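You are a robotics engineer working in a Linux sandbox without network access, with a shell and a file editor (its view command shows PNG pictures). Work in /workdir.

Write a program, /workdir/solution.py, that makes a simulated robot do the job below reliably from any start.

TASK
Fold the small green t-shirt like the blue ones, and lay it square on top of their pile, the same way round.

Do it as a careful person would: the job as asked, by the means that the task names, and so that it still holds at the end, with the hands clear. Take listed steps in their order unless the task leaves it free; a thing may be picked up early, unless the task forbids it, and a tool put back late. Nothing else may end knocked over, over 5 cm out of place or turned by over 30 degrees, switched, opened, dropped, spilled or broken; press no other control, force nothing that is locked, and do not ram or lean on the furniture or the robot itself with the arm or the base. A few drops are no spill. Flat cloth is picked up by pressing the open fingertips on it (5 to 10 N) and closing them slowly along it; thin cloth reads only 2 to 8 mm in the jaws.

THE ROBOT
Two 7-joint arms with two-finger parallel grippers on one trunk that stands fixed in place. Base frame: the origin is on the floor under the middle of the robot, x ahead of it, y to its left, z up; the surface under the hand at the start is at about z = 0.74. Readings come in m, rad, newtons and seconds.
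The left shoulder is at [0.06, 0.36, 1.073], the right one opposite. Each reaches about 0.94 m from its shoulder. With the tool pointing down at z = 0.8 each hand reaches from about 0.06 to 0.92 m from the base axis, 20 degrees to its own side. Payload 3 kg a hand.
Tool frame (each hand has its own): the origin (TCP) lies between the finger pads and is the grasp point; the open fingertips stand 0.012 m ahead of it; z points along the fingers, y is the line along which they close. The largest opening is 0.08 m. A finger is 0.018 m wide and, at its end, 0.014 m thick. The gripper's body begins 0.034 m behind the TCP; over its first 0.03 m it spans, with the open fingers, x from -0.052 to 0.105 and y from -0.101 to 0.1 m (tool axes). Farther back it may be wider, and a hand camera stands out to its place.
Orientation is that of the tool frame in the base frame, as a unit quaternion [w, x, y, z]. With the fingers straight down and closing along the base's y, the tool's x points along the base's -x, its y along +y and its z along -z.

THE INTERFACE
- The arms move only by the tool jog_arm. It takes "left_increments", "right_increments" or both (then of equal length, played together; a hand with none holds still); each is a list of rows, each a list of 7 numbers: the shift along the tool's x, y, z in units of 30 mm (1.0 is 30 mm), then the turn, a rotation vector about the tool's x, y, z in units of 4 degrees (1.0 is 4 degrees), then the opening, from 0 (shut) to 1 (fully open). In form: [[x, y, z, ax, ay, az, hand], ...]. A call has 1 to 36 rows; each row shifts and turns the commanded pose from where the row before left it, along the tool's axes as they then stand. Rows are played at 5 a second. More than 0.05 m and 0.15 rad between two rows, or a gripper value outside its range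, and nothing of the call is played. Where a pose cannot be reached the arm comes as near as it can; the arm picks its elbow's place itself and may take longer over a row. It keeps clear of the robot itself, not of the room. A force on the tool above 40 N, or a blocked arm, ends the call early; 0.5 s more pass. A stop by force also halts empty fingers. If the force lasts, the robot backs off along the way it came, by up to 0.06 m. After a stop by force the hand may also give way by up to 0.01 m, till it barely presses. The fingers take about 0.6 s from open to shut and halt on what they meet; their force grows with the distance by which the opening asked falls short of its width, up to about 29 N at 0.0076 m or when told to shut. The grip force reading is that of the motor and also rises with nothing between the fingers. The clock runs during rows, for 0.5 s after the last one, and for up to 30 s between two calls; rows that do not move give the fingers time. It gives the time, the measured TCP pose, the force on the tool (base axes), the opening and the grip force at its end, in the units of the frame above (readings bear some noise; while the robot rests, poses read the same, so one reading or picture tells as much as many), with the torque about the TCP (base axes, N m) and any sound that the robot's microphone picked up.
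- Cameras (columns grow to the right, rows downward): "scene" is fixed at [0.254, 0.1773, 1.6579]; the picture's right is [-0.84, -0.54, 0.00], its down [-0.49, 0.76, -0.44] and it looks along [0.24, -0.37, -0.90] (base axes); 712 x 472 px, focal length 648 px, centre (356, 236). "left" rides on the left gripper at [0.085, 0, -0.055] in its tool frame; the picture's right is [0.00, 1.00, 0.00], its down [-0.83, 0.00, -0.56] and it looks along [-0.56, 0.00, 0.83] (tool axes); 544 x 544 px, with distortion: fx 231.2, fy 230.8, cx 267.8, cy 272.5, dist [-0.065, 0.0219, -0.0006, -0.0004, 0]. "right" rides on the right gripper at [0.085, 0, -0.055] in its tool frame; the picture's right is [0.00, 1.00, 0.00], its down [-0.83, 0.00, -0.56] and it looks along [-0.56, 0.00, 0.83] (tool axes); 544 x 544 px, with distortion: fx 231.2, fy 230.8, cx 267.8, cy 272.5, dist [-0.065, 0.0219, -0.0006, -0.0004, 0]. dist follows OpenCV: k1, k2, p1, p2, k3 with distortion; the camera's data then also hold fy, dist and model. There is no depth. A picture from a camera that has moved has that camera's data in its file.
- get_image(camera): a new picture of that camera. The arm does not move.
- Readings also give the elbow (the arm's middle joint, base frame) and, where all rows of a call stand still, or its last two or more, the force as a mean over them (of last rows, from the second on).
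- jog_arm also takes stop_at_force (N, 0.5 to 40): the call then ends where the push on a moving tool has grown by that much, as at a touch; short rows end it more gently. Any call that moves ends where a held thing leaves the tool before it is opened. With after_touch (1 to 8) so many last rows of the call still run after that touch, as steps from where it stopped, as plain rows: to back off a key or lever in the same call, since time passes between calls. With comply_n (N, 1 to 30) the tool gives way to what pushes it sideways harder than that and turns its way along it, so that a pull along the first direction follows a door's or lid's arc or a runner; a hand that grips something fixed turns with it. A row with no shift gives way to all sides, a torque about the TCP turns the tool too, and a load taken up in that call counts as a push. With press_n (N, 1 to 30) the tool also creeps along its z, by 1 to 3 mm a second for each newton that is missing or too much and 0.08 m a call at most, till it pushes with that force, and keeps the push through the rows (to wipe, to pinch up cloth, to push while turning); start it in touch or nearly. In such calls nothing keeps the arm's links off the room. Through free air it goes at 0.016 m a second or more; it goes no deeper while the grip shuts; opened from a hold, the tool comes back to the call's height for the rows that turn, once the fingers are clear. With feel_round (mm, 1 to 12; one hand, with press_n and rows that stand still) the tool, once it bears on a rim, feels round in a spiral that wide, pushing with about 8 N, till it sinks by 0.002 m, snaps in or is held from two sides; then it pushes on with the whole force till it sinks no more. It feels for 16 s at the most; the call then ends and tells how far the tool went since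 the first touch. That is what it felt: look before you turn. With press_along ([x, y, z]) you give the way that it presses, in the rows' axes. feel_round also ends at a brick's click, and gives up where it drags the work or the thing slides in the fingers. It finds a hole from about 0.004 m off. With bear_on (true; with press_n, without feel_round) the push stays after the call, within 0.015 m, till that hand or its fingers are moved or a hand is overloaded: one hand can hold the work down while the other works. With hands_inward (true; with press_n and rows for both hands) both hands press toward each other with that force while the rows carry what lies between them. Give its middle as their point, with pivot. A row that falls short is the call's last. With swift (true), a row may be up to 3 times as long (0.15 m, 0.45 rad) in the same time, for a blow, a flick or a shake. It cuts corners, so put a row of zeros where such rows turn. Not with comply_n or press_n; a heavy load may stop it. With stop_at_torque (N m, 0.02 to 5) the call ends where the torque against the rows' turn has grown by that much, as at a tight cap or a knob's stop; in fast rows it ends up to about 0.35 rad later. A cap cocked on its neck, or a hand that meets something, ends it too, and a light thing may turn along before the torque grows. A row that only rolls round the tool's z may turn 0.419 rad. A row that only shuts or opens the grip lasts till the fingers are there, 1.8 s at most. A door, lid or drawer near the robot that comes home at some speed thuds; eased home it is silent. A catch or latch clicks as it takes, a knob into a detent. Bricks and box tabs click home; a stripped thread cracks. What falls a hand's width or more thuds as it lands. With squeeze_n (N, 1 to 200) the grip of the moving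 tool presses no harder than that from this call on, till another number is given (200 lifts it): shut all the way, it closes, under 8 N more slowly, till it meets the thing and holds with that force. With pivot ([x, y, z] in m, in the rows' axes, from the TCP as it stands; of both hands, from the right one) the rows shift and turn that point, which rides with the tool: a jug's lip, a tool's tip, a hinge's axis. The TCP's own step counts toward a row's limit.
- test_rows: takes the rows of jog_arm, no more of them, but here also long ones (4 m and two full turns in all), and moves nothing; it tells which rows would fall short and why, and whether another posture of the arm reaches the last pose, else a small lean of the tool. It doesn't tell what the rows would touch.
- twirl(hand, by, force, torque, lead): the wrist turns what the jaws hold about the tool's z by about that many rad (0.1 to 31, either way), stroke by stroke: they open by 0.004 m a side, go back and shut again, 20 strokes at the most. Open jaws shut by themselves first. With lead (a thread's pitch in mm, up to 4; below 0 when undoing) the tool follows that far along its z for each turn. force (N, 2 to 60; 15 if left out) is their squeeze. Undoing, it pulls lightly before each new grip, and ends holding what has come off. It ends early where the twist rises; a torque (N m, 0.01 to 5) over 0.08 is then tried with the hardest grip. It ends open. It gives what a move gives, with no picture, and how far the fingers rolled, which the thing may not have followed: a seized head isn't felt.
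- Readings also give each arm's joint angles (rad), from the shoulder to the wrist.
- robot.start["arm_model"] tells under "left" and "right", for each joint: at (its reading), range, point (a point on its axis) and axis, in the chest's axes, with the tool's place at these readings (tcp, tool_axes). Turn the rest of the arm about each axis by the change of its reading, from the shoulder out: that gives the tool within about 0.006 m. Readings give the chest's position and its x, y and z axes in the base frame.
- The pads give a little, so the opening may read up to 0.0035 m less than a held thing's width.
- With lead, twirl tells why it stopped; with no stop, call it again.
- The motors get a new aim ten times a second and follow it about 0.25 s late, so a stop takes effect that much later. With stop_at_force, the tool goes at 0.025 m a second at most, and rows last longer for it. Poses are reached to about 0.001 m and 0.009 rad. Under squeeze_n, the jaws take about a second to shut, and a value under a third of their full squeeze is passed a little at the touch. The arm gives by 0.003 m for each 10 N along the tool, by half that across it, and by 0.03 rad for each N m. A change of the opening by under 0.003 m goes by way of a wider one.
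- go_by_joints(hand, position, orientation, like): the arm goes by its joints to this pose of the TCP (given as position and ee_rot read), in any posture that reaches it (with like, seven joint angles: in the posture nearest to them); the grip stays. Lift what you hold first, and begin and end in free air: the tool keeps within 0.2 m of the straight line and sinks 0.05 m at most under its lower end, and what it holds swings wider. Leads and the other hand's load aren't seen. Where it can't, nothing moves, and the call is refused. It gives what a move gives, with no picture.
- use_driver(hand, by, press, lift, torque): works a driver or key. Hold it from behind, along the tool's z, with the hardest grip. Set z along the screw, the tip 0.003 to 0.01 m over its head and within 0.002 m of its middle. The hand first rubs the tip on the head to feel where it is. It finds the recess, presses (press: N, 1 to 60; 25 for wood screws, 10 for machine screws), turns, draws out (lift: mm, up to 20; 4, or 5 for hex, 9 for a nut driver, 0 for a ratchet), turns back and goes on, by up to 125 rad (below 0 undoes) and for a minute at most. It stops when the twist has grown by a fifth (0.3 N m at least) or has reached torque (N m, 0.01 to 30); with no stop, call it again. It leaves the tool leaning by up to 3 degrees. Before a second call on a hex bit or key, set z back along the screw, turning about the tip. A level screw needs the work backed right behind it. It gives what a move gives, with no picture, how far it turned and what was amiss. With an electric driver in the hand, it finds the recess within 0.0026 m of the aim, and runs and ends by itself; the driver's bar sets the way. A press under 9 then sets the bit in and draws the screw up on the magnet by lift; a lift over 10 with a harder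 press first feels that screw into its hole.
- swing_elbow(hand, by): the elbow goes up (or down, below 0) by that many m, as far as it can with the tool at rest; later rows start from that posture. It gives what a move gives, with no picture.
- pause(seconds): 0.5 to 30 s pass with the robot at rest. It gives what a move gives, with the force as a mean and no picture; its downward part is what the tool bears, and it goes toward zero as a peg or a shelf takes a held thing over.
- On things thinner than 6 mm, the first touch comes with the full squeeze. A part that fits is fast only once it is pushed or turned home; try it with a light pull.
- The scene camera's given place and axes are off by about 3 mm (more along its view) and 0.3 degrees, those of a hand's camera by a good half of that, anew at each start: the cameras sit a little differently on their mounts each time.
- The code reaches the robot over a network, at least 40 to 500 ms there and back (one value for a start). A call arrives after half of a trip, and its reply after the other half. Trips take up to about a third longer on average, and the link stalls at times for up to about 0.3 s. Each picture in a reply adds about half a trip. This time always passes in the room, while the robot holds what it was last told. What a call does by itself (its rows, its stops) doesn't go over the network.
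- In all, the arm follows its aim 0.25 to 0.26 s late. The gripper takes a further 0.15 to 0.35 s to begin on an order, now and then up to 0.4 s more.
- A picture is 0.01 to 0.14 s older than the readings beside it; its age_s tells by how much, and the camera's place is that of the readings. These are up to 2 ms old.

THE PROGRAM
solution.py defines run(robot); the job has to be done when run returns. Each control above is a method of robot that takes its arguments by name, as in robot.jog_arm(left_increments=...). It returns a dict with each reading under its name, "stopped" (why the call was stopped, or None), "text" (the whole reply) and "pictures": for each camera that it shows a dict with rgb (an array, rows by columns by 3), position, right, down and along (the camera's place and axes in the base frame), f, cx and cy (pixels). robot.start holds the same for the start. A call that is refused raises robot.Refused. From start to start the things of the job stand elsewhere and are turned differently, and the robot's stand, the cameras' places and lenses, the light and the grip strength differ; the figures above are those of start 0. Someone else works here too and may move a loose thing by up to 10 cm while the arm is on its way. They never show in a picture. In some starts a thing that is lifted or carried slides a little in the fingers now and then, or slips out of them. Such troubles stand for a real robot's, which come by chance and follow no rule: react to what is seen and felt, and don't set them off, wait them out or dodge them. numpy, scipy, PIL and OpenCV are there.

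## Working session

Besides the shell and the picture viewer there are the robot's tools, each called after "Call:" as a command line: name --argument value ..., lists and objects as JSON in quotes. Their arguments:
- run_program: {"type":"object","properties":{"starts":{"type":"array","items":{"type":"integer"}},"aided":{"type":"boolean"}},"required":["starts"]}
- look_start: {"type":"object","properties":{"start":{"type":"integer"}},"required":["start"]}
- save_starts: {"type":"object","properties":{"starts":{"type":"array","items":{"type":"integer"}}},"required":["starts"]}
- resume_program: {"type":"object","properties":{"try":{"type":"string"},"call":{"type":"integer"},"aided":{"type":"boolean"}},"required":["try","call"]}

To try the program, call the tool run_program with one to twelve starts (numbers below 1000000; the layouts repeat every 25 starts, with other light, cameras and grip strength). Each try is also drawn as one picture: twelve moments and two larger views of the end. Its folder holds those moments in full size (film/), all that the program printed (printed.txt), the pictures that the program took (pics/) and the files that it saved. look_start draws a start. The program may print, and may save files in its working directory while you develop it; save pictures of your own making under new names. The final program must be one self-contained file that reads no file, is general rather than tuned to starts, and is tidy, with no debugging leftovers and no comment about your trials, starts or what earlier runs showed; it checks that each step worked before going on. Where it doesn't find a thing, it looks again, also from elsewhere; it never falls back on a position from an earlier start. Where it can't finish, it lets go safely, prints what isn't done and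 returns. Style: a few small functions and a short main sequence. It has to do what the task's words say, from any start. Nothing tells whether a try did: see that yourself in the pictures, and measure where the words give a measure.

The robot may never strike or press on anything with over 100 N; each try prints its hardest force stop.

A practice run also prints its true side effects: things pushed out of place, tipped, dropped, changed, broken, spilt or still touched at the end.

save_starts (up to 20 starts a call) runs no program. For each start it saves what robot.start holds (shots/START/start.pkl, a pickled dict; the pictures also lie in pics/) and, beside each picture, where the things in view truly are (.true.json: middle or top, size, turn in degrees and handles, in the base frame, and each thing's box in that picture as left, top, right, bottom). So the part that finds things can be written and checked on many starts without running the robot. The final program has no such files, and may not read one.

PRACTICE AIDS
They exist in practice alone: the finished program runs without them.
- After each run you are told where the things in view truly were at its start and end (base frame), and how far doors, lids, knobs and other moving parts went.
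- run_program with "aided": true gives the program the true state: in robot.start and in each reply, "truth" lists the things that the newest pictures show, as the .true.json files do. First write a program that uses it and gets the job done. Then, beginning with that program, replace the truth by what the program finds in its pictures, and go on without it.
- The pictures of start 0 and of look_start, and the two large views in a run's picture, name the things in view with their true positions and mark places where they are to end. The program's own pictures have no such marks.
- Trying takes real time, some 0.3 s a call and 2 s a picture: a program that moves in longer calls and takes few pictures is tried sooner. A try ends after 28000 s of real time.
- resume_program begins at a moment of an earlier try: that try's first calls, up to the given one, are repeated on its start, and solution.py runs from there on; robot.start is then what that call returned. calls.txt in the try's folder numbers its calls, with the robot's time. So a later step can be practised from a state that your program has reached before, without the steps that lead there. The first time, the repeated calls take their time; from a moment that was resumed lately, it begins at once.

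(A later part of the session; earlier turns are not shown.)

```bash
cd /workdir; cat dev/e8.py; echo ------; cat dev/hooks.py; echo -----; cat dev/e6.py; echo ----; cat dev/d1.py; echo ----; cat dev/t4.py; echo; cat dev/show.sh; cat dev/sum.py; cat dev/grid.py
```

```text
def fold_collar(a, strip, patch, length):
    u, w = strip.local(MAP[patch]).T
    edges = {h: u[np.abs(w - 0.066 * s) < 0.004].max() for h, s in SIDE.items()}
    grips = {h: Grip(strip, (edges[h], 0.066 * s), (-1, 0), 0.033, turn=-s * np.pi / 2, lean=(0, 0.1 * s)) for h, s in SIDE.items()}
    pinch(a, grips, 0.008)
    turn_over(a, grips, {h: 2 * (edges[h] - 0.033) + 0.022 for h in SIDE}, 0.035)
    return box(find_shirt(a, strip.world([-0.08, 0]), 0.012), strip.yaw + np.pi)
def bring_round(a, packet, L, pile):
    spot = packet.world([0.05 - L / 2, 0]); R = pile.length / 2 + 0.07 + 0.05
    first = np.arctan2(*pile.local(spot)[::-1]); start = (packet.yaw - pile.yaw - first + np.pi) % (2 * np.pi) - np.pi + first
    entry = pile.world([R * np.cos(first), R * np.sin(first)])
    way = [Frame(spot + (entry - spot) * k, pile.yaw + start + (first - start) * k) for k in np.linspace(0, 1, 5)]
    way += [Frame(pile.world([R * np.cos(t), R * np.sin(t)]), pile.yaw + t) for t in np.linspace(first, 0, 10)[1:]]
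    a.go([{"right": (*Frame(spot, way[0].yaw * k).pose(0, 0, z), 0.08)} for k, z in ((0.5, 0.2), (1, 0.06))] + [{"right": way[0].pose(0, 0, z)} for z in (0.035, 0.022, 0.014)])
    a.move([{"right": way[0].pose(0, 0, 0.014)}] * 5 + [{"right": f.pose(0, 0, 0.014)} for f in way[1:]], step=0.025, press_n=4)
    a.go([{"right": way[-1].pose(0, 0, 0.1)}])
    return Frame(way[-1].world([L / 2 - 0.05, 0]), pile.yaw)
def pinch_fold(a, packet, length, bite=0.025, turn=np.pi / 2):
    grip = Grip(packet, (-length / 2, 0), (1, 0), bite, 0.012, turn)
    a.go([{"right": (*grip.pose(0, z), grip.opening)} for z in (0.1, 0.03, 0.02)])
    position, rot = a.pose("right")
    inward = np.append(packet.axes[0], 0) * (grip.opening / 2 - 0.002)
    a.move([{"right": (position + inward * np.clip((k + 0.5) / 5, 0, 1) - [0, 0, 0.0002 * (k + 4)], rot,
                          grip.opening * (1 - np.clip((k + 1) / 5, 0, 1)))} for k in range(-4, 7)], press_n=9)
    return packet.world([-length / 2 + bite, 0])
def run(robot):
    a = resumed(robot)
    pile = Frame((0.481, -0.384), np.radians(10.5)); pile.length, pile.width, pile.height = 0.217, 0.175, 0.037
    try:
        patch = find_shirt(a, np.array([0.51, 0.05])); strip, L, W = box(patch, 0.2); log("strip", fr(strip), L, W)
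        packet, L, W = fold_collar(a, strip, patch, L); log("packet", fr(packet), L, W); debug_view("packet", LAST["pics"], packet, 0.015, 0.15)
        a.go([{"left": viewpoint(np.array([0.45, 0.4]))}])
        goal = bring_round(a, packet, L, pile)
        a.go([{"right": viewpoint(goal.world([-0.05, 0]), 0.3)}]); pics = [a.picture("right")]
        packet, L, W = box(largest_patch(top_view(pics, "green", 0.012)[0]), goal.yaw); log("pushed", fr(goal), fr(packet), L, W)
        debug_view("pushed", pics, packet, 0.015, 0.15)
        u0, w0 = pile.local(pinch_fold(a, packet, L))
        H = 0.085; far = pile.length / 2; end = -far + 0.012
        a.go([{"right": pile.pose(u, 0, z, np.pi / 2)} for u, z in [(u0 - 0.01, 0.04), (u0 - 0.04, H), (far - 0.03, H)]], step=0.025); snap(a, "s0", ("right", "right"))
        a.go([{"right": pile.pose(u, 0, z, np.pi / 2)} for u, z in [(0, 0.07), (end, pile.height + 0.02)]], step=0.025)
        a.go([{"right": (*pile.pose(end - on, 0, pile.height + 0.02 + up, np.pi / 2), 0.04)} for on, up in ((0, 0), (0.005, 0), (0.01, 0.005), (0.02, 0.015), (0.02, 0.08))])
        debug_view("final", look_at_pile(a, pile.origin), pile, pile.height + 0.02, 0.15); truth(a)
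    except Unfinished as e: log("UNFINISHED", e)
------


import time, os, sys
LAST = {}
def log(*words):
    with open("log.txt", "a") as f: print(*[np.round(w, 4) if isinstance(w, (float, np.ndarray)) else w for w in words], file=f)
def variant(run):
    for k in range(100):
        try:
            os.close(os.open(f"/tmp/var_{run}_{k}", os.O_CREAT | os.O_EXCL)); return k
        except FileExistsError: pass
def caller():
    f = sys._getframe(2)
    while f.f_code.co_name in ("go", "move", "_logged_move", "<listcomp>"): f = f.f_back
    return f"{f.f_code.co_name}:{f.f_lineno}"
_move = Arms.move
def _logged_move(a, path, step=0.045, **o):
    if os.environ.get("DRY"):
        o.pop("press_n", None)
    ok = _move(a, path, step, **o); s = a.state
    log("M", caller(), "t=%.1f" % s["t"], time.strftime("%X"), *[f"| {h[0]} {s[h+'_position']} F{s[h+'_force']} o={s[h+'_opening']} g={s[h+'_grasp_force']} q={s[h+'_joint angles']}" for h in path[0]])
    notes = [l for l in s["text"].split("\n") if ("short" in l or "row" in l) and "allow" not in l]
    if not ok or notes: log("NOTE" if ok else "FAIL", caller(), s["stopped"], notes)
    return ok
Arms.move = _logged_move
_search = search
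def search(*args):
    patch, LAST["pics"] = _search(*args); return patch, LAST["pics"]
def debug_view(name, pics, frame, height, half=0.3):
    a = half - (np.arange(int(2 * half / 0.001)) + 0.5) * 0.001
    xy = frame.world(np.stack(np.meshgrid(a, a, indexing="ij"), -1)); out = []
    for pic in pics:
        col, row, seen = project(pic, xy, height)
        im = (255 * (cv2.remap(pic["rgb"], col, row, cv2.INTER_CUBIC) / 255.) ** 0.75).astype("u1")
        for k in range(-10, 11):
            p = int(round((half - k * 0.05) / 0.001))
            if 0 <= p < len(a): im[p, ::6] = im[::6, p] = (255, 255, 0) if k else (255, 0, 0)
        out.append(im)
    cv2.imwrite(name + ".png", np.hstack(out)[..., ::-1])
def fr(f): return "(%.3f %.3f %.1f)" % (*f.origin, np.degrees(f.yaw))
def true_pile(robot):
    t = max([t for t in robot.start['truth'] if 'blue' in t['name']], key=lambda t: t['centre'][2]); return Frame(t['centre'][:2], np.radians(t['yaw'] + 90))
def resumed(robot):
    robot.start.setdefault("chest position", [0, 0, 1.073])
    robot.start.setdefault("arm_model", {h: {"point": [[0.06, 0.36 * s, 0]]} for h, s in SIDE.items()})
    if "left_position" not in robot.start: robot.start.update(robot.pause(seconds=0.5))
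    return Arms(robot)
def spy(a, pile, du=0.06):
    a.move([{"left": (*Frame(pile.origin + [0, 0.34], 0).pose(du, 0, 0.3, lean=(0.15, 0.6)), 0.06)}])
def truth(a):
    r = a.robot.get_image(camera='right')
    t = [t for t in r.get('truth', []) if 'green' in t['name']]
    if t: log('top_z', t[0]['top_z'], t[0]['centre'][2])
def snap(a, name, cams=("left", "right")):
    cv2.imwrite(name + ".png", np.hstack([a.picture(h)["rgb"][:400, :544] for h in cams])[..., ::-1])
-----


def spy(a, pile):
    a.move([{"left": (*Frame(pile.origin + [0, 0.3], 0).pose(0.06, 0, 0.38, lean=(0.15, 0.45)), 0.06)}])
def truth(a):
    r = a.robot.get_image(camera='right')
    t = [t for t in r.get('truth', []) if 'green' in t['name']]
    if t: log('top_z', t[0]['top_z'], t[0]['centre'][2])
def run(robot):
    a = Arms(robot); V = variant("e6a"); log("VARIANT", V)
    P["bite"], P["lean"] = [(0.03, 0), (0.02, 0), (0.03, 0.35), (0.02, 0.35)][V // 3]
    P["on"] = [0.0, 0.03][V % 2]
    drapes = [(0.0, 0.08), (0.5, 0.08), (0.5, 0.03)]
    try:
        pile = find_pile(a, first_guess(a, "blue"))
        patch = find_shirt(a, first_guess(a, "green")); shirt = flat_shirt(patch)
        if strain(a, shirt, pile) > 0.01:
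            goal = slide_into_reach(a, shirt, pile); patch = find_shirt(a, goal.origin); old, shirt = shirt, flat_shirt(patch)
            log("slid", fr(old), fr(goal), fr(shirt))
        debug_view("flat", LAST["pics"], shirt, 0.003)
        spread = shirt.local(outline(patch))
        for side in (-1, 1):
            shirt, patch = fold_side(a, shirt, spread, side, pile.width / 2); debug_view(f"side{side}", LAST["pics"], shirt, 0.008)
        strip, L, W = box(patch, shirt.yaw); log("strip", L, W)
        packet, L, W = fold_in_half(a, strip, L); log("packet", L, W); debug_view("packet", LAST["pics"], packet, 0.015, 0.15)
        a.go([{"left": viewpoint(np.array([0.45, 0.35]))}])
        start = lift_packet(a, packet, L); hang = 0.21
        for k in range(3):
            P["tilt"], P["drag"] = drapes[(V + k) % 3]
            if k == 0:
                swing_round(a, start, pile, hang); spy(a, pile)
            else:
                a.go([{"right": pile.pose(-pile.length / 2 + 0.008 + 0.9 * hang * (1 - np.cos(t)), 0, pile.height + 0.025 + hang * np.sin(t), -np.pi / 2)} for t in np.linspace(0, np.pi / 2, 7)[1:]], step=0.035)
                p, r = drape_pose(pile, hang, 0); a.go([{"right": (p + [0, 0, 0.055], r)}])
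            for h in SIDE: cv2.imwrite(f"hang{k}{h[0]}.png", a.picture(h)["rgb"][..., ::-1])
            drape(a, pile, hang)
            debug_view(f"drape{(V + k) % 3}", [a.picture("left")], pile, pile.height + 0.02, 0.15)
        let_go_on_pile(a, pile, hang)
        a.go([{"left": viewpoint(np.array([0.45, 0.3]))}])
        debug_view("final", look_at_pile(a, pile.origin), pile, pile.height + 0.02, 0.15); truth(a)
    except Unfinished as e: log("UNFINISHED", e)
----


def run(robot):
    global TABLE, find_shirt, box, fit_frame
    a = Arms(robot)
    try:
        pile = find_pile(a, first_guess(a, "blue")); tp = true_pile(robot)
        log("pile", fr(pile), "err", tp.local(pile.origin), "%.1f" % np.degrees(pile.yaw - tp.yaw), pile.length, pile.width, pile.height)
        debug_view("pile", LAST["pics"], pile, pile.height, 0.15)
        patch = find_shirt(a, first_guess(a, "green")); shirt = flat_shirt(patch); spread = shirt.local(outline(patch))
        log("shirt", fr(shirt), "strain", strain(a, shirt, pile))
        os.environ["DRY"] = "1"; TABLE += 0.02
        def find_shirt(a, xy, h=0):
            a.go([{hand: viewpoint(xy + [0, 0.15 * side]) for hand, side in SIDE.items()}]); return patch
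        fit_frame = lambda r, g: g
        if strain(a, shirt, pile) > 0:
            shirt = slide_into_reach(a, shirt, pile); log("goal", fr(shirt)); find_shirt(a, shirt.origin)
        for side in (-1, 1): fold_side(a, shirt, spread, side, 0.088)
        fold_in_half(a, shirt, 0.444)
        a.go([{"right": viewpoint(pile.origin + [0, s], 0.32)} for s in (0.06, -0.06)])
        a.go([{"left": viewpoint(np.array([0.45, 0.35]))}])
        start = lift_packet(a, Frame(shirt.world([0.135, 0]), shirt.yaw), 0.227)
        swing_round(a, start, pile, 0.21); drape(a, pile, 0.21); let_go_on_pile(a, pile, 0.21)
        a.go([{"right": viewpoint(pile.origin + [0, 0.06], 0.32)}])
        log("END")
    except Unfinished as e: log("UNFINISHED", e)
----
import sys,json,pickle,time
sys.path.insert(0,'dev')
from main import *
class A: shoulder={'left':np.array([.06,.36,1.07]),'right':np.array([.06,-.36,1.07])}
for i in range(25):
    t=json.load(open(f'shots/{i}/pics/000_scene.true.json'))['things']
    C=np.array(t[0]['corners'])[:,:2]
    hem=C[np.argsort(C[:,0])[:2]]; hem=hem[np.argsort(hem[:,1])]
    W=(hem[1]-hem[0])/np.linalg.norm(hem[1]-hem[0]); U=np.array([W[1],-W[0]]); shirt=Frame(hem.mean(0)+0.221*U,np.arctan2(U[1],U[0]))
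    pile=Frame(t[1]['centre'][:2],np.radians(t[1]['yaw']+90)); pile.length,pile.width=0.217,0.175
    st=strain(A,shirt,pile); t0=time.time()
    shifts, turns = np.arange(-0.24, 0.25, 0.02), np.radians(np.arange(-30, 31, 6))
    moves = sorted(itertools.product(shifts, shifts, turns), key=lambda m: np.linalg.norm(np.multiply(m, [1, 1, 0.3])))
    m=next((m for m in moves if strain(A,Frame(shirt.origin+m[:2],shirt.yaw+m[2]),pile)<-0.015),None)
    print(i,shirt.origin.round(3),'%.0f'%np.degrees(shirt.yaw),'strain %.3f'%st,np.round([m[0],m[1],np.degrees(m[2])],2) if st>0 else '','%.1f'%(time.time()-t0))

d=$(ls -d runs/* | tail -1)
sed -E 's/ q=\[[^]]*\]//g; s/ [0-9]{2}:[0-9:]*//' $d/log.txt | grep -E -v '^M.*o=0.0[4-9][0-9]* g=[-0-9.]*$' | cut -c1-200
python3 - $d <<'P'
import sys,cv2,glob,numpy as np
d=sys.argv[1]; ims=[cv2.resize(cv2.imread(f),(660,243),interpolation=cv2.INTER_AREA) for f in sorted(glob.glob(d+'/s[0-9].png'))]
ims=[(255*(i/255.)**0.7).astype('u1') for i in ims]
for n in ('packet','pushed','final'):
    i=cv2.imread(f'{d}/{n}.png')
    if i is not None:
        i=cv2.resize(i,None,fx=.81,fy=.81); c=np.zeros((243,660,3),'u1'); c[:,:i.shape[1]]=i; ims.append(c)
while len(ims)%3: ims.append(ims[0]*0)
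cv2.imwrite('dev/a.png',np.vstack([np.hstack(ims[i:i+3]) for i in range(0,len(ims),3)]))
P
import sys,glob,re
out=[]
for d in [d for r in sys.argv[1].split(',') for d in glob.glob(f'runs/{r}_*')]:
    try: L=open(d+'/log.txt').read().split('\n')
    except: print(d,'no log'); continue
    v=int(L[0].split()[1]) if L[0].startswith('VARIANT') else int(d.split('start')[-1]); s=(f'V{v} ' if L[0].startswith('VAR') else '')+f'{d[5:]} '
    ts=re.findall(r't=([\d.]+) (\S+)','\n'.join(L)); s+=f'[{ts[0][1][:5]}-{ts[-1][1][:5]} {ts[-1][0]}s]'
    for l in L:
        if l.startswith('M '):
            g='/'.join('%.1f(%.0f)'%(1000*float(o),float(g)) for o,g in re.findall(r'o=(\S+) g=(\S+)',l) if float(o)<0.018)
            if g and len(sys.argv)<=3: s+=f' {l.split()[1][:2]}:'+g
        elif l and not l.startswith('VARIANT'): s+=' |'+l[:int(sys.argv[2]) if len(sys.argv)>2 else 110]
    out.append((v,s))
for v,s in sorted(out): print(s)
import sys,glob,cv2,numpy as np,os
# grid.py run name x0 x1 y0 y1 cols scale
run,name=sys.argv[1:3]; x0,x1,y0,y1,cols=map(int,sys.argv[3:8]); k=float(sys.argv[8]); out=[]
for d in glob.glob(f'runs/{run}_*'):
    L=open(d+'/log.txt').readline(); v=int(L.split()[1]) if L.startswith('VARIANT') else int(d.split('start')[-1])
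    row=[]
    for n in name.split(','):
        im=cv2.imread(f'{d}/{n}.png'); row.append(np.zeros((y1-y0,x1-x0,3),'u1') if im is None else im[y0:y1,x0:x1])
    im=cv2.resize(np.hstack(row),None,fx=k,fy=k,interpolation=cv2.INTER_AREA); cv2.putText(im,(f'V{v} ' if L.startswith('VAR') else '')+d.split('start')[-1],(3,16),0,0.55,(0,0,255),2); out.append((v,im))
ims=[im for v,im in sorted(out,key=lambda t:t[0])]
while len(ims)%cols: ims.append(ims[0]*0)
cv2.imwrite('dev/a.png',np.vstack([np.hstack(ims[i:i+cols]) for i in range(0,len(ims),cols)]))
```

```bash
cd /workdir; ls runs | tail -5; ls runs/013*; bash dev/show.sh | tail -40
```

```text
010_start220
010_start223
011_start205
012_start205
013_start205
calls.txt
film
film.png
final.png
log.txt
packet.png
pics
printed.txt
pushed.png
s0.png
solution.py
strip (0.503 0.050 12.7) 0.4414 0.1779
M pinch:292 t=65.9 | l [0.6849, 0.159, 0.7658] F[-0.6, -0.3, 0.7] o=0.0385 g=0.0 | r [0.7127, 0.0273, 0.7618] F[0.5, 0.7, 0.7] o=0.0394 g=0.1
M pinch:294 t=68.8 | l [0.6852, 0.1571, 0.757] F[-1.7, 1.0, 7.8] o=0.0021 g=30.0 | r [0.7126, 0.0286, 0.7568] F[-1.0, 0.2, 7.0] o=0.002 g=27.7
M turn_over:304 t=73.1 | l [0.3115, 0.0764, 0.7876] F[0.4, 0.3, -0.1] o=0.0021 g=30.1 | r [0.3368, -0.0576, 0.7876] F[-0.1, -0.9, 0.3] o=0.0019 g=27.7
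packet (0.385 0.026 192.6) 0.2252 0.1814
pushed (0.767 -0.331 10.5) (0.758 -0.329 14.1) 0.2232 0.1795
M pinch_fold:483 t=105.7 | r [0.6568, -0.3579, 0.7718] F[-0.2, -0.1, -0.1] o=0.0372 g=0.0
M pinch_fold:486 t=108.6 | r [0.6725, -0.3539, 0.7563] F[-1.7, -0.9, 9.7] o=0.0041 g=28.5
M run:502 t=111.1 | r [0.5571, -0.371, 0.8321] F[0.6, 0.0, -0.4] o=0.004 g=28.7
M run:503 t=114.0 | r [0.3883, -0.4006, 0.8105] F[0.7, 0.4, 0.3] o=0.004 g=28.1
top_z 0.815 0.794
```

View /workdir/dev/a.png

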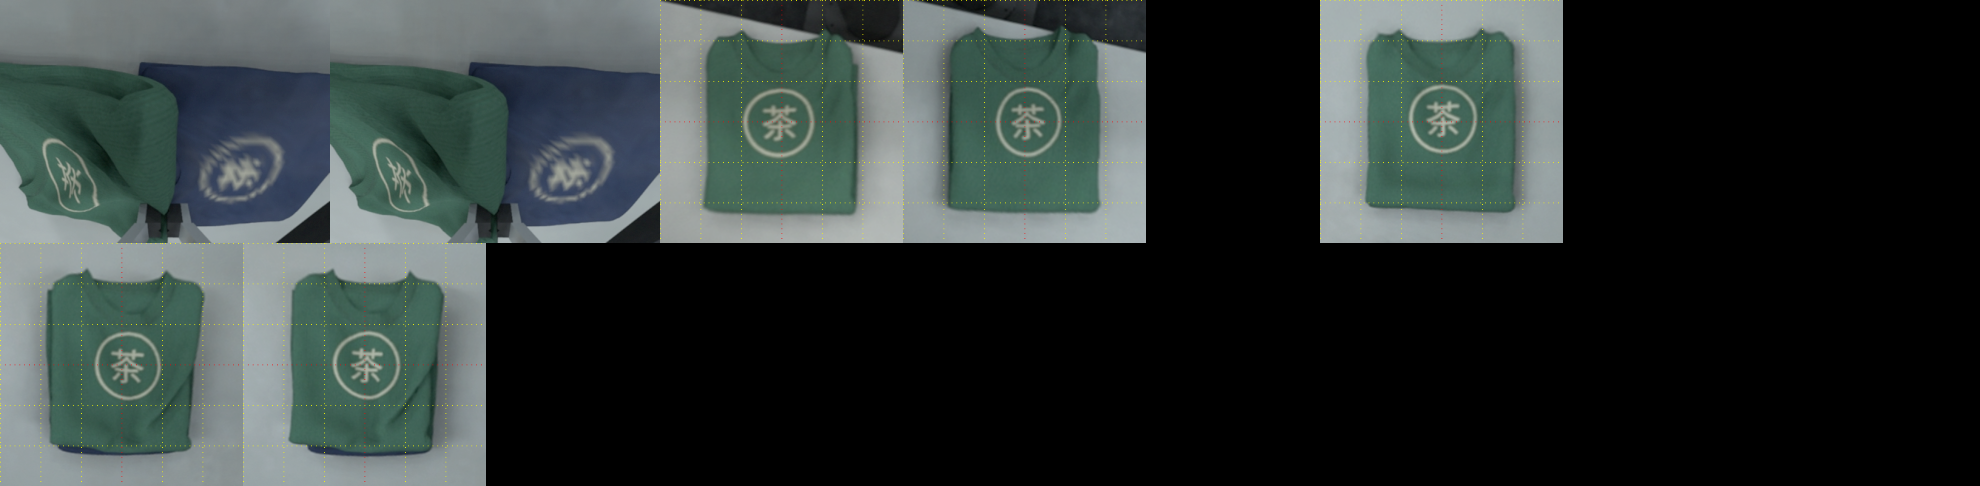

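View /workdir/start0/pics/000_scene.png

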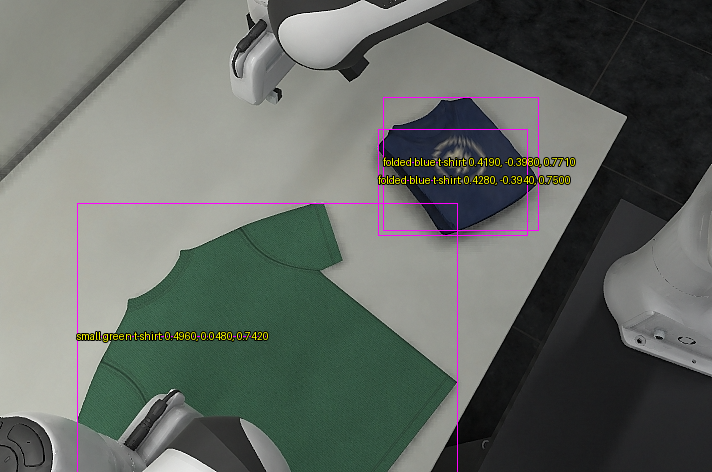

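```bash
cd /workdir; grep -H -E "FAIL|NOTE|UNFIN" runs/010_*/log.txt | cut -c1-420; echo; sed -E 's/ q=\[[^]]*\]//g' runs/010_start210/log.txt | cut -c1-220 | tail -14; echo; sed -E 's/ q=\[[^]]*\]//g' runs/010_start216/log.txt | cut -c1-220 | head -30; cat runs/013_start205/calls.txt | tail -30 | cut -c1-200
```

```text
runs/010_start210/log.txt:FAIL turn_over:306 None ['left hand out of reach, approached as far as the arm can: row 2 (row 2: the arm would meet the other arm; short by 0.005 m and 0.0 rad)']
runs/010_start210/log.txt:UNFINISHED a hand did not get where it was sent (out of reach)
runs/010_start215/log.txt:FAIL slide_into_reach:336 stopped in row 9 (right hand): the force on the tool passed its limit at 40 N (the readings are from after the stop); the commanded pose is now the measured one ['stopped in row 9 (right hand): the force on the tool passed its limit at 40 N (the readings are from after the stop); the commanded pose is now the measured one']
runs/010_start215/log.txt:UNFINISHED a hand did not get where it was sent (stopped in row 9 (right hand): the force on the tool passed its limit at 40 N (the readings are from after the stop); the commanded pose is now the measured one)

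M look_at_pile:224 t=3.9 19:31:19 | r [0.7036, -0.431, 1.0724] F[0.1, 0.4, -0.7] o=0.0599 g=0.0
M look_at_shirt:217 t=8.4 19:31:27 | l [0.6859, 0.327, 1.1123] F[0.7, -0.8, -0.7] o=0.0599 g=0.0 | r [0.6867, 0.0263, 1.1078] F[-0.2, 0.9, 0.0] o=0.0599 g=0.1
M slide_into_reach:336 t=12.2 19:31:41 | l [0.5906, 0.3162, 0.758] F[-0.2, -1.0, 1.0] o=0.0599 g=0.1 | r [0.5376, 0.0832, 0.7594] F[-0.8, 0.3, 0.8] o=0.0599 g=0.1
M slide_into_reach:337 t=16.6 19:33:36 | l [0.4219, 0.1843, 0.755] F[1.0, 1.0, 4.5] o=0.0599 g=0.1 | r [0.422, -0.0562, 0.7548] F[1.0, 1.4, 3.5] o=0.0599 g=0.1
M slide_into_reach:338 t=17.7 19:33:57 | l [0.4217, 0.1834, 0.8503] F[0.2, -0.7, -0.4] o=0.0599 g=0.0 | r [0.4209, -0.0569, 0.8492] F[0.4, 0.4, -0.1] o=0.0599 g=0.1
M look_at_shirt:217 t=19.9 19:34:05 | l [0.5498, 0.2123, 1.1117] F[0.5, 0.3, 0.2] o=0.0599 g=0.1 | r [0.5486, -0.0877, 1.112] F[0.1, -0.4, -0.2] o=0.0599 g=0.1
slid (0.646 0.183 -12.3) (0.506 0.063 -0.3) (0.541 0.067 0.1)
M fold_side:351 t=22.7 19:34:12 | l [0.3797, 0.1474, 0.9718] F[-0.8, 0.1, -0.6] o=0.0599 g=0.1 | r [0.6103, -0.1326, 0.972] F[0.0, 0.4, -0.2] o=0.0599 g=0.1
M pinch:292 t=25.1 19:34:17 | l [0.3797, -0.0889, 0.7602] F[0.0, 0.1, 0.2] o=0.033 g=0.0 | r [0.6112, -0.173, 0.7588] F[-0.7, -0.8, 1.3] o=0.0331 g=0.0
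M pinch:294 t=29.1 19:35:58 | l [0.3804, -0.0894, 0.7544] F[1.6, 0.6, 6.6] o=0.0043 g=20.3 | r [0.6119, -0.1726, 0.7545] F[-0.5, -0.2, 5.8] o=0.0027 g=21.8
M turn_over:304 t=32.8 19:38:29 | l [0.381, -0.0049, 0.7869] F[0.3, 0.9, -1.0] o=0.0043 g=19.7 | r [0.6097, 0.0735, 0.7879] F[-0.6, -0.6, 1.7] o=0.0026 g=21.0
M turn_over:306 t=34.2 19:39:12 | l [0.3812, -0.0012, 0.7896] F[-0.8, -0.9, 0.3] o=0.0499 g=0.1 | r [0.609, 0.0832, 0.7889] F[1.5, -0.2, -0.4] o=0.0496 g=0.2
FAIL turn_over:306 None ['left hand out of reach, approached as far as the arm can: row 2 (row 2: the arm would meet the other arm; short by 0.005 m and 0.0 rad)']
UNFINISHED a hand did not get where it was sent (out of reach)

VARIANT 7
M look_at_pile:224 t=2.3 19:31:21 | r [0.6795, -0.2908, 1.0718] F[0.6, 0.1, -0.9] o=0.0597 g=0.1
M look_at_pile:224 t=4.3 19:31:25 | r [0.6787, -0.4094, 1.0721] F[0.1, 0.6, 0.0] o=0.0597 g=0.0
M look_at_shirt:217 t=9.0 19:31:32 | l [0.631, 0.2515, 1.1128] F[0.7, -0.3, 0.1] o=0.0598 g=0.1 | r [0.6307, -0.0472, 1.1092] F[0.2, 0.1, 0.2] o=0.0597 g=0.1
M slide_into_reach:336 t=13.8 19:31:54 | l [0.4644, 0.2117, 0.7558] F[0.9, 0.1, 0.5] o=0.0598 g=0.0 | r [0.4931, -0.0274, 0.7587] F[-0.7, -0.4, -0.1] o=0.0597 g=0.0
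M slide_into_reach:337 t=16.6 19:33:01 | l [0.4064, 0.1512, 0.7548] F[1.4, 0.0, 3.9] o=0.06 g=0.1 | r [0.4356, -0.0863, 0.7547] F[1.3, 1.3, 4.1] o=0.0597 g=0.1
M slide_into_reach:338 t=18.2 19:33:30 | l [0.4058, 0.1523, 0.8504] F[-0.1, -0.2, 0.0] o=0.06 g=0.1 | r [0.4322, -0.0867, 0.85] F[0.0, -0.1, -0.6] o=0.0597 g=0.0
M look_at_shirt:217 t=20.4 19:33:33 | l [0.5712, 0.1956, 1.1124] F[-0.7, 0.2, -0.9] o=0.06 g=0.1 | r [0.5723, -0.1044, 1.1123] F[-0.8, -0.1, 0.0] o=0.0597 g=0.0
slid (0.589 0.105 6.6) (0.529 0.045 6.6) (0.530 0.045 6.5)
M fold_side:351 t=24.6 19:33:41 | l [0.3258, 0.1011, 0.9727] F[-1.3, 0.3, 0.1] o=0.06 g=0.1 | r [0.6542, -0.1427, 0.971] F[0.3, -1.3, 0.3] o=0.0597 g=0.0
M pinch:292 t=27.3 19:33:49 | l [0.3505, -0.1311, 0.7588] F[-0.2, -0.2, 0.8] o=0.0329 g=0.1 | r [0.6594, -0.1794, 0.7578] F[0.5, 0.9, -0.2] o=0.033 g=0.0
M pinch:294 t=33.7 19:36:09 | l [0.3514, -0.1306, 0.7544] F[1.5, 0.0, 5.5] o=0.0037 g=24.8 | r [0.6597, -0.1783, 0.7546] F[-1.2, 0.3, 7.2] o=0.0047 g=3.5
M turn_over:304 t=37.0 19:38:02 | l [0.3412, -0.0471, 0.7871] F[0.4, 0.1, -0.1] o=0.0037 g=25.1 | r [0.6306, 0.0613, 0.7851] F[-0.3, 0.1, 0.1] o=0.0047 g=3.3
M turn_over:306 t=39.9 19:38:54 | l [0.3393, -0.0077, 0.8697] F[0.1, 0.0, -0.5] o=0.0496 g=0.1 | r [0.6269, 0.1017, 0.869] F[0.4, -0.4, 0.5] o=0.0496 g=0.1
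M fold_side:354 t=41.7 19:38:57 | l [0.3187, 0.1697, 0.9326] F[0.1, -0.2, -0.8] o=0.0496 g=0.1 | r [0.6468, -0.0726, 0.9318] F[-0.1, -0.4, 0.3] o=0.0496 g=0.0
M look_at_shirt:217 t=44.7 19:39:00 | l [0.5696, 0.1967, 1.112] F[0.4, 0.0, -0.2] o=0.0594 g=0.0 | r [0.5726, -0.1034, 1.1122] F[-0.3, 0.4, -0.5] o=0.0599 g=0.1
M fold_side:351 t=49.1 19:39:09 | r [0.3413, -0.0714, 0.9734] F[0.4, 0.1, -0.7] o=0.0599 g=0.1 | l [0.6063, 0.2418, 0.9718] F[-0.1, 0.2, -0.8] o=0.0594 g=0.0
M pinch:292 t=51.9 19:39:21 | r [0.3146, 0.1597, 0.7574] F[0.1, 0.7, -0.3] o=0.0326 g=0.2 | l [0.6032, 0.282, 0.7578] F[0.1, -0.3, 0.0] o=0.0325 g=0.0
M pinch:294 t=58.4 19:41:48 | r [0.3148, 0.1604, 0.7545] F[-0.5, 1.2, 5.5] o=0.0032 g=24.5 | l [0.6029, 0.2816, 0.7545] F[0.7, -1.1, 7.2] o=0.0048 g=5.1
M turn_over:304 t=61.8 19:43:11 | r [0.3277, 0.0581, 0.787] F[-0.1, 0.4, -0.3] o=0.0032 g=25.1 | l [0.6316, 0.0311, 0.7849] F[0.0, -0.6, -0.1] o=0.005 g=4.5
M turn_over:306 t=64.6 19:43:43 | r [0.332, 0.0176, 0.8699] F[0.2, -0.6, 0.7] o=0.0504 g=0.0 | l [0.6392, -0.0085, 0.8692] F[0.5, -0.2, 0.0] o=0.0502 g=0.1
M fold_side:354 t=67.2 19:43:47 | r [0.351, -0.1421, 0.9315] F[0.1, -0.1, 0.7] o=0.0504 g=0.1 | l [0.6161, 0.1716, 0.9326] F[0.8, 0.9, -0.4] o=0.0502 g=0.1
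M look_at_shirt:217 t=69.6 19:43:49 | l [0.5697, 0.1832, 1.111] F[-0.1, -0.7, -0.2] o=0.0603 g=0.1 | r [0.5706, -0.1185, 1.1118] F[0.0, 0.5, 0.1] o=0.0604 g=0.2
strip 0.4453 0.1744
M pinch:292 t=75.3 19:44:06 | l [0.3009, 0.0668, 0.7642] F[-1.2, -0.4, 0.6] o=0.0362 g=0.0 | r [0.318, -0.0458, 0.7634] F[-0.3, 0.2, -0.2] o=0.0365 g=0.1
M pinch:294 t=77.7 19:44:59 | l [0.3001, 0.065, 0.7542] F[-3.1, 0.4, 5.2] o=0.0 g=18.9 | r [0.3179, -0.0452, 0.7575] F[-1.4, 0.1, 5.3] o=0.0032 g=24.8
M turn_over:304 t=83.7 19:47:11 | l [0.7136, 0.1261, 0.7868] F[0.0, 0.0, 0.8] o=0.0 g=18.7 | r [0.7296, 0.0132, 0.7868] F[-0.6, 0.3, 0.2] o=0.003 g=24.5
M turn_over:306 t=85.8 19:48:01 | l [0.7514, 0.1314, 0.8692] F[0.3, 0.8, -0.5] o=0.0499 g=0.1 | r [0.7687, 0.0195, 0.8687] F[0.6, -0.8, -1.2] o=0.0504 g=0.0
M look_at_shirt:217 t=89.4 19:48:07 | l [0.6712, 0.2054, 1.1118] F[-0.3, -1.2, -0.1] o=0.0599 g=0.0 | r [0.6688, -0.0959, 1.1123] F[0.6, 0.5, 0.8] o=0.0604 g=0.0
packet 0.2202 0.1716
29 59.5 s jog_arm
30 60.5 s jog_arm
31 60.7 s get_image
32 61.0 s get_image
33 65.9 s jog_arm
34 68.8 s jog_arm
35 73.1 s jog_arm
36 75.1 s jog_arm
37 78.6 s jog_arm
38 78.8 s get_image
39 79.1 s get_image
40 81.2 s jog_arm
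41 88.7 s jog_arm
42 96.6 s jog_arm
43 97.9 s jog_arm
44 99.2 s jog_arm
45 101.0 s jog_arm
46 101.2 s get_image
47 105.7 s jog_arm
48 108.6 s jog_arm
49 111.1 s jog_arm
50 111.3 s get_image
51 111.6 s get_image
52 114.0 s jog_arm
53 116.0 s jog_arm
54 119.3 s jog_arm
55 119.5 s get_image
56 120.9 s jog_arm
57 121.1 s get_image
58 121.5 s get_image
```

```bash
cd /workdir; python3 dev/t4.py; cat runs/013_start205/log.txt | cut -c1-260
```

```text
0 [0.485 0.05 ] -8 strain 0.001 [ 0.02 -0.02  0.  ] 0.1
1 [0.501 0.054] -2 strain -0.019  0.1
2 [0.532 0.006] -4 strain -0.044  0.1
3 [0.484 0.131] 8 strain 0.018 [ 0.02 -0.06  0.  ] 0.1
4 [ 0.548 -0.023] 15 strain 0.000 [-0.02  0.02  0.  ] 0.1
5 [0.574 0.098] 16 strain 0.070 [-0.06 -0.04 -6.  ] 0.1
6 [0.499 0.072] -2 strain -0.001  0.1
7 [0.616 0.093] -19 strain 0.088 [-0.1  -0.06 12.  ] 0.2
8 [0.532 0.047] 16 strain 0.007 [-0.02 -0.02  0.  ] 0.1
9 [0.465 0.037] -2 strain 0.009 [ 0.04 -0.    0.  ] 0.1
10 [0.649 0.183] -12 strain 0.159 [-0.14 -0.12 12.  ] 0.3
11 [ 0.534 -0.025] 3 strain -0.032  0.0
12 [0.448 0.116] 2 strain 0.029 [ 0.06 -0.04  6.  ] 0.0
13 [0.491 0.005] -6 strain -0.018  0.1
14 [0.474 0.   ] 2 strain 0.000 [ 0.02 -0.    0.  ] 0.1
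15 [ 0.535 -0.073] 16 strain 0.054 [-0.    0.06 -6.  ] 0.1
16 [0.587 0.106] 7 strain 0.063 [-0.06 -0.06  0.  ] 0.1
17 [0.516 0.03 ] -11 strain -0.006  0.1
18 [0.475 0.042] -1 strain -0.001  0.1
19 [0.544 0.122] 1 strain 0.042 [-0.04 -0.04  6.  ] 0.1
20 [0.533 0.006] 14 strain -0.015  0.1
21 [0.459 0.031] 2 strain 0.016 [ 0.04 -0.    0.  ] 0.1
22 [0.526 0.025] 3 strain -0.038  0.1
23 [0.511 0.073] -6 strain 0.015 [-0.   -0.02  6.  ] 0.1
24 [0.538 0.095] -9 strain 0.051 [-0.   -0.06  6.  ] 0.1
M look_at_shirt:217 t=60.5 20:37:23 | l [0.5527, 0.2002, 1.1117] F[0.3, -0.2, -0.6] o=0.0599 g=0.0 q=[0.15, 0.002, 0.141, 1.927, 0.061, 1.408, 0.269] | r [0.554, -0.101, 1.112] F[0.2, -0.9, 0.1] o=0.0604 g=0.0 q=[0.271, 0.112, 0.19, 1.794, 0.072, 1.41, 0.447]
strip (0.503 0.050 12.7) 0.4414 0.1779
M pinch:292 t=65.9 20:37:33 | l [0.6849, 0.159, 0.7658] F[-0.6, -0.3, 0.7] o=0.0385 g=0.0 q=[0.079, 0.782, 0.23, 1.798, -0.157, 0.531, -0.976] | r [0.7127, 0.0273, 0.7618] F[0.5, 0.7, 0.7] o=0.0394 g=0.1 q=[0.283, 1.121, 0.351, 1.18, -0.286, 0.867, -1.169]
M pinch:294 t=68.8 20:37:54 | l [0.6852, 0.1571, 0.757] F[-1.7, 1.0, 7.8] o=0.0021 g=30.0 q=[0.084, 0.806, 0.225, 1.782, -0.161, 0.524, -0.972] | r [0.7126, 0.0286, 0.7568] F[-1.0, 0.2, 7.0] o=0.002 g=27.7 q=[0.288, 1.134, 0.349, 1.166, -0.288, 0.864, -1.171]
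M turn_over:304 t=73.1 20:38:27 | l [0.3115, 0.0764, 0.7876] F[0.4, 0.3, -0.1] o=0.0021 g=30.1 q=[0.499, 0.253, 0.251, 2.803, -0.25, 0.012, -0.363] | r [0.3368, -0.0576, 0.7876] F[-0.1, -0.9, 0.3] o=0.0019 g=27.7 q=[0.312, 0.311, 0.41, 2.691, -0.265, 0.124, -0
M turn_over:306 t=75.1 20:38:45 | l [0.2737, 0.0693, 0.8686] F[-0.7, -0.8, 0.4] o=0.0499 g=0.0 q=[0.367, -0.15, 0.656, 2.892, 0.438, 0.298, -0.738] | r [0.3034, -0.0659, 0.8681] F[-0.6, -0.1, -0.6] o=0.0506 g=0.1 q=[-0.007, -0.106, 0.944, 2.805, 0.466, 0.37, -
M look_at_shirt:217 t=78.6 20:38:50 | l [0.4649, 0.179, 1.1144] F[-0.7, -0.6, 1.0] o=0.06 g=0.0 q=[-0.122, -0.262, 0.469, 2.18, 0.182, 1.389, 0.265] | r [0.4659, -0.1152, 1.1124] F[0.3, 0.3, -0.3] o=0.0602 g=0.0 q=[-0.503, -0.253, 0.93, 2.091, 0.281, 1.4, 0.31
packet (0.385 0.026 192.6) 0.2252 0.1814
M run:495 t=81.2 20:38:54 | l [0.4914, 0.4005, 1.1102] F[0.6, 0.0, 0.7] o=0.06 g=0.1 q=[-0.29, -0.257, 0.187, 2.211, 0.026, 1.381, -0.115]
M bring_round:477 t=88.7 20:39:08 | r [0.4445, 0.0394, 0.7648] F[0.0, -0.1, 1.5] o=0.0798 g=0.2 q=[-0.113, 0.894, 0.88, 2.075, -1.089, 0.745, -1.868]
M bring_round:478 t=97.9 20:40:47 | r [0.7068, -0.3408, 0.7615] F[-0.3, 2.1, 4.2] o=0.0797 g=0.1 q=[-0.279, 0.805, 0.319, 1.78, -0.398, 0.62, 0.087]
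M bring_round:479 t=99.2 20:40:55 | r [0.704, -0.3401, 0.8507] F[-0.4, -0.4, -0.3] o=0.0798 g=0.0 q=[-0.319, 0.618, 0.377, 1.836, -0.321, 0.749, 0.054]
M run:497 t=101.0 20:40:56 | r [0.7617, -0.3399, 1.0516] F[-0.5, 0.7, 0.6] o=0.0595 g=0.1 q=[-0.192, 0.707, 0.356, 1.086, -0.208, 1.58, 0.124]
pushed (0.767 -0.331 10.5) (0.758 -0.329 14.1) 0.2232 0.1795
M pinch_fold:483 t=105.7 20:41:03 | r [0.6568, -0.3579, 0.7718] F[-0.2, -0.1, -0.1] o=0.0372 g=0.0 q=[-0.536, 0.738, 0.525, 1.974, -0.641, 0.6, -1.396]
M pinch_fold:486 t=108.6 20:41:28 | r [0.6725, -0.3539, 0.7563] F[-1.7, -0.9, 9.7] o=0.0041 g=28.5 q=[-0.497, 0.801, 0.503, 1.901, -0.653, 0.604, -1.391]
M run:502 t=111.1 20:41:50 | r [0.5571, -0.371, 0.8321] F[0.6, 0.0, -0.4] o=0.004 g=28.7 q=[-0.726, 0.382, 0.649, 2.382, -0.492, 0.504, -1.424]
M run:503 t=114.0 20:42:28 | r [0.3883, -0.4006, 0.8105] F[0.7, 0.4, 0.3] o=0.004 g=28.1 q=[-0.953, 0.087, 0.733, 2.913, -0.353, 0.178, -1.627]
M run:504 t=116.0 20:42:43 | r [0.3647, -0.4062, 0.8889] F[0.3, -0.6, -0.1] o=0.0403 g=0.0 q=[-0.855, -0.421, 0.838, 2.923, 0.524, 0.677, -2.278]
M look_at_pile:224 t=119.3 20:42:45 | r [0.5258, -0.3237, 1.072] F[-0.7, -0.4, 0.3] o=0.0605 g=0.0 q=[-1.414, -0.614, 1.29, 2.14, 0.545, 1.449, -0.372]
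M look_at_pile:224 t=120.9 20:42:47 | r [0.5256, -0.4418, 1.0708] F[0.1, 0.7, 1.0] o=0.0605 g=0.2 q=[-1.613, -0.508, 1.297, 2.138, 0.417, 1.377, -0.536]
top_z 0.815 0.794
```

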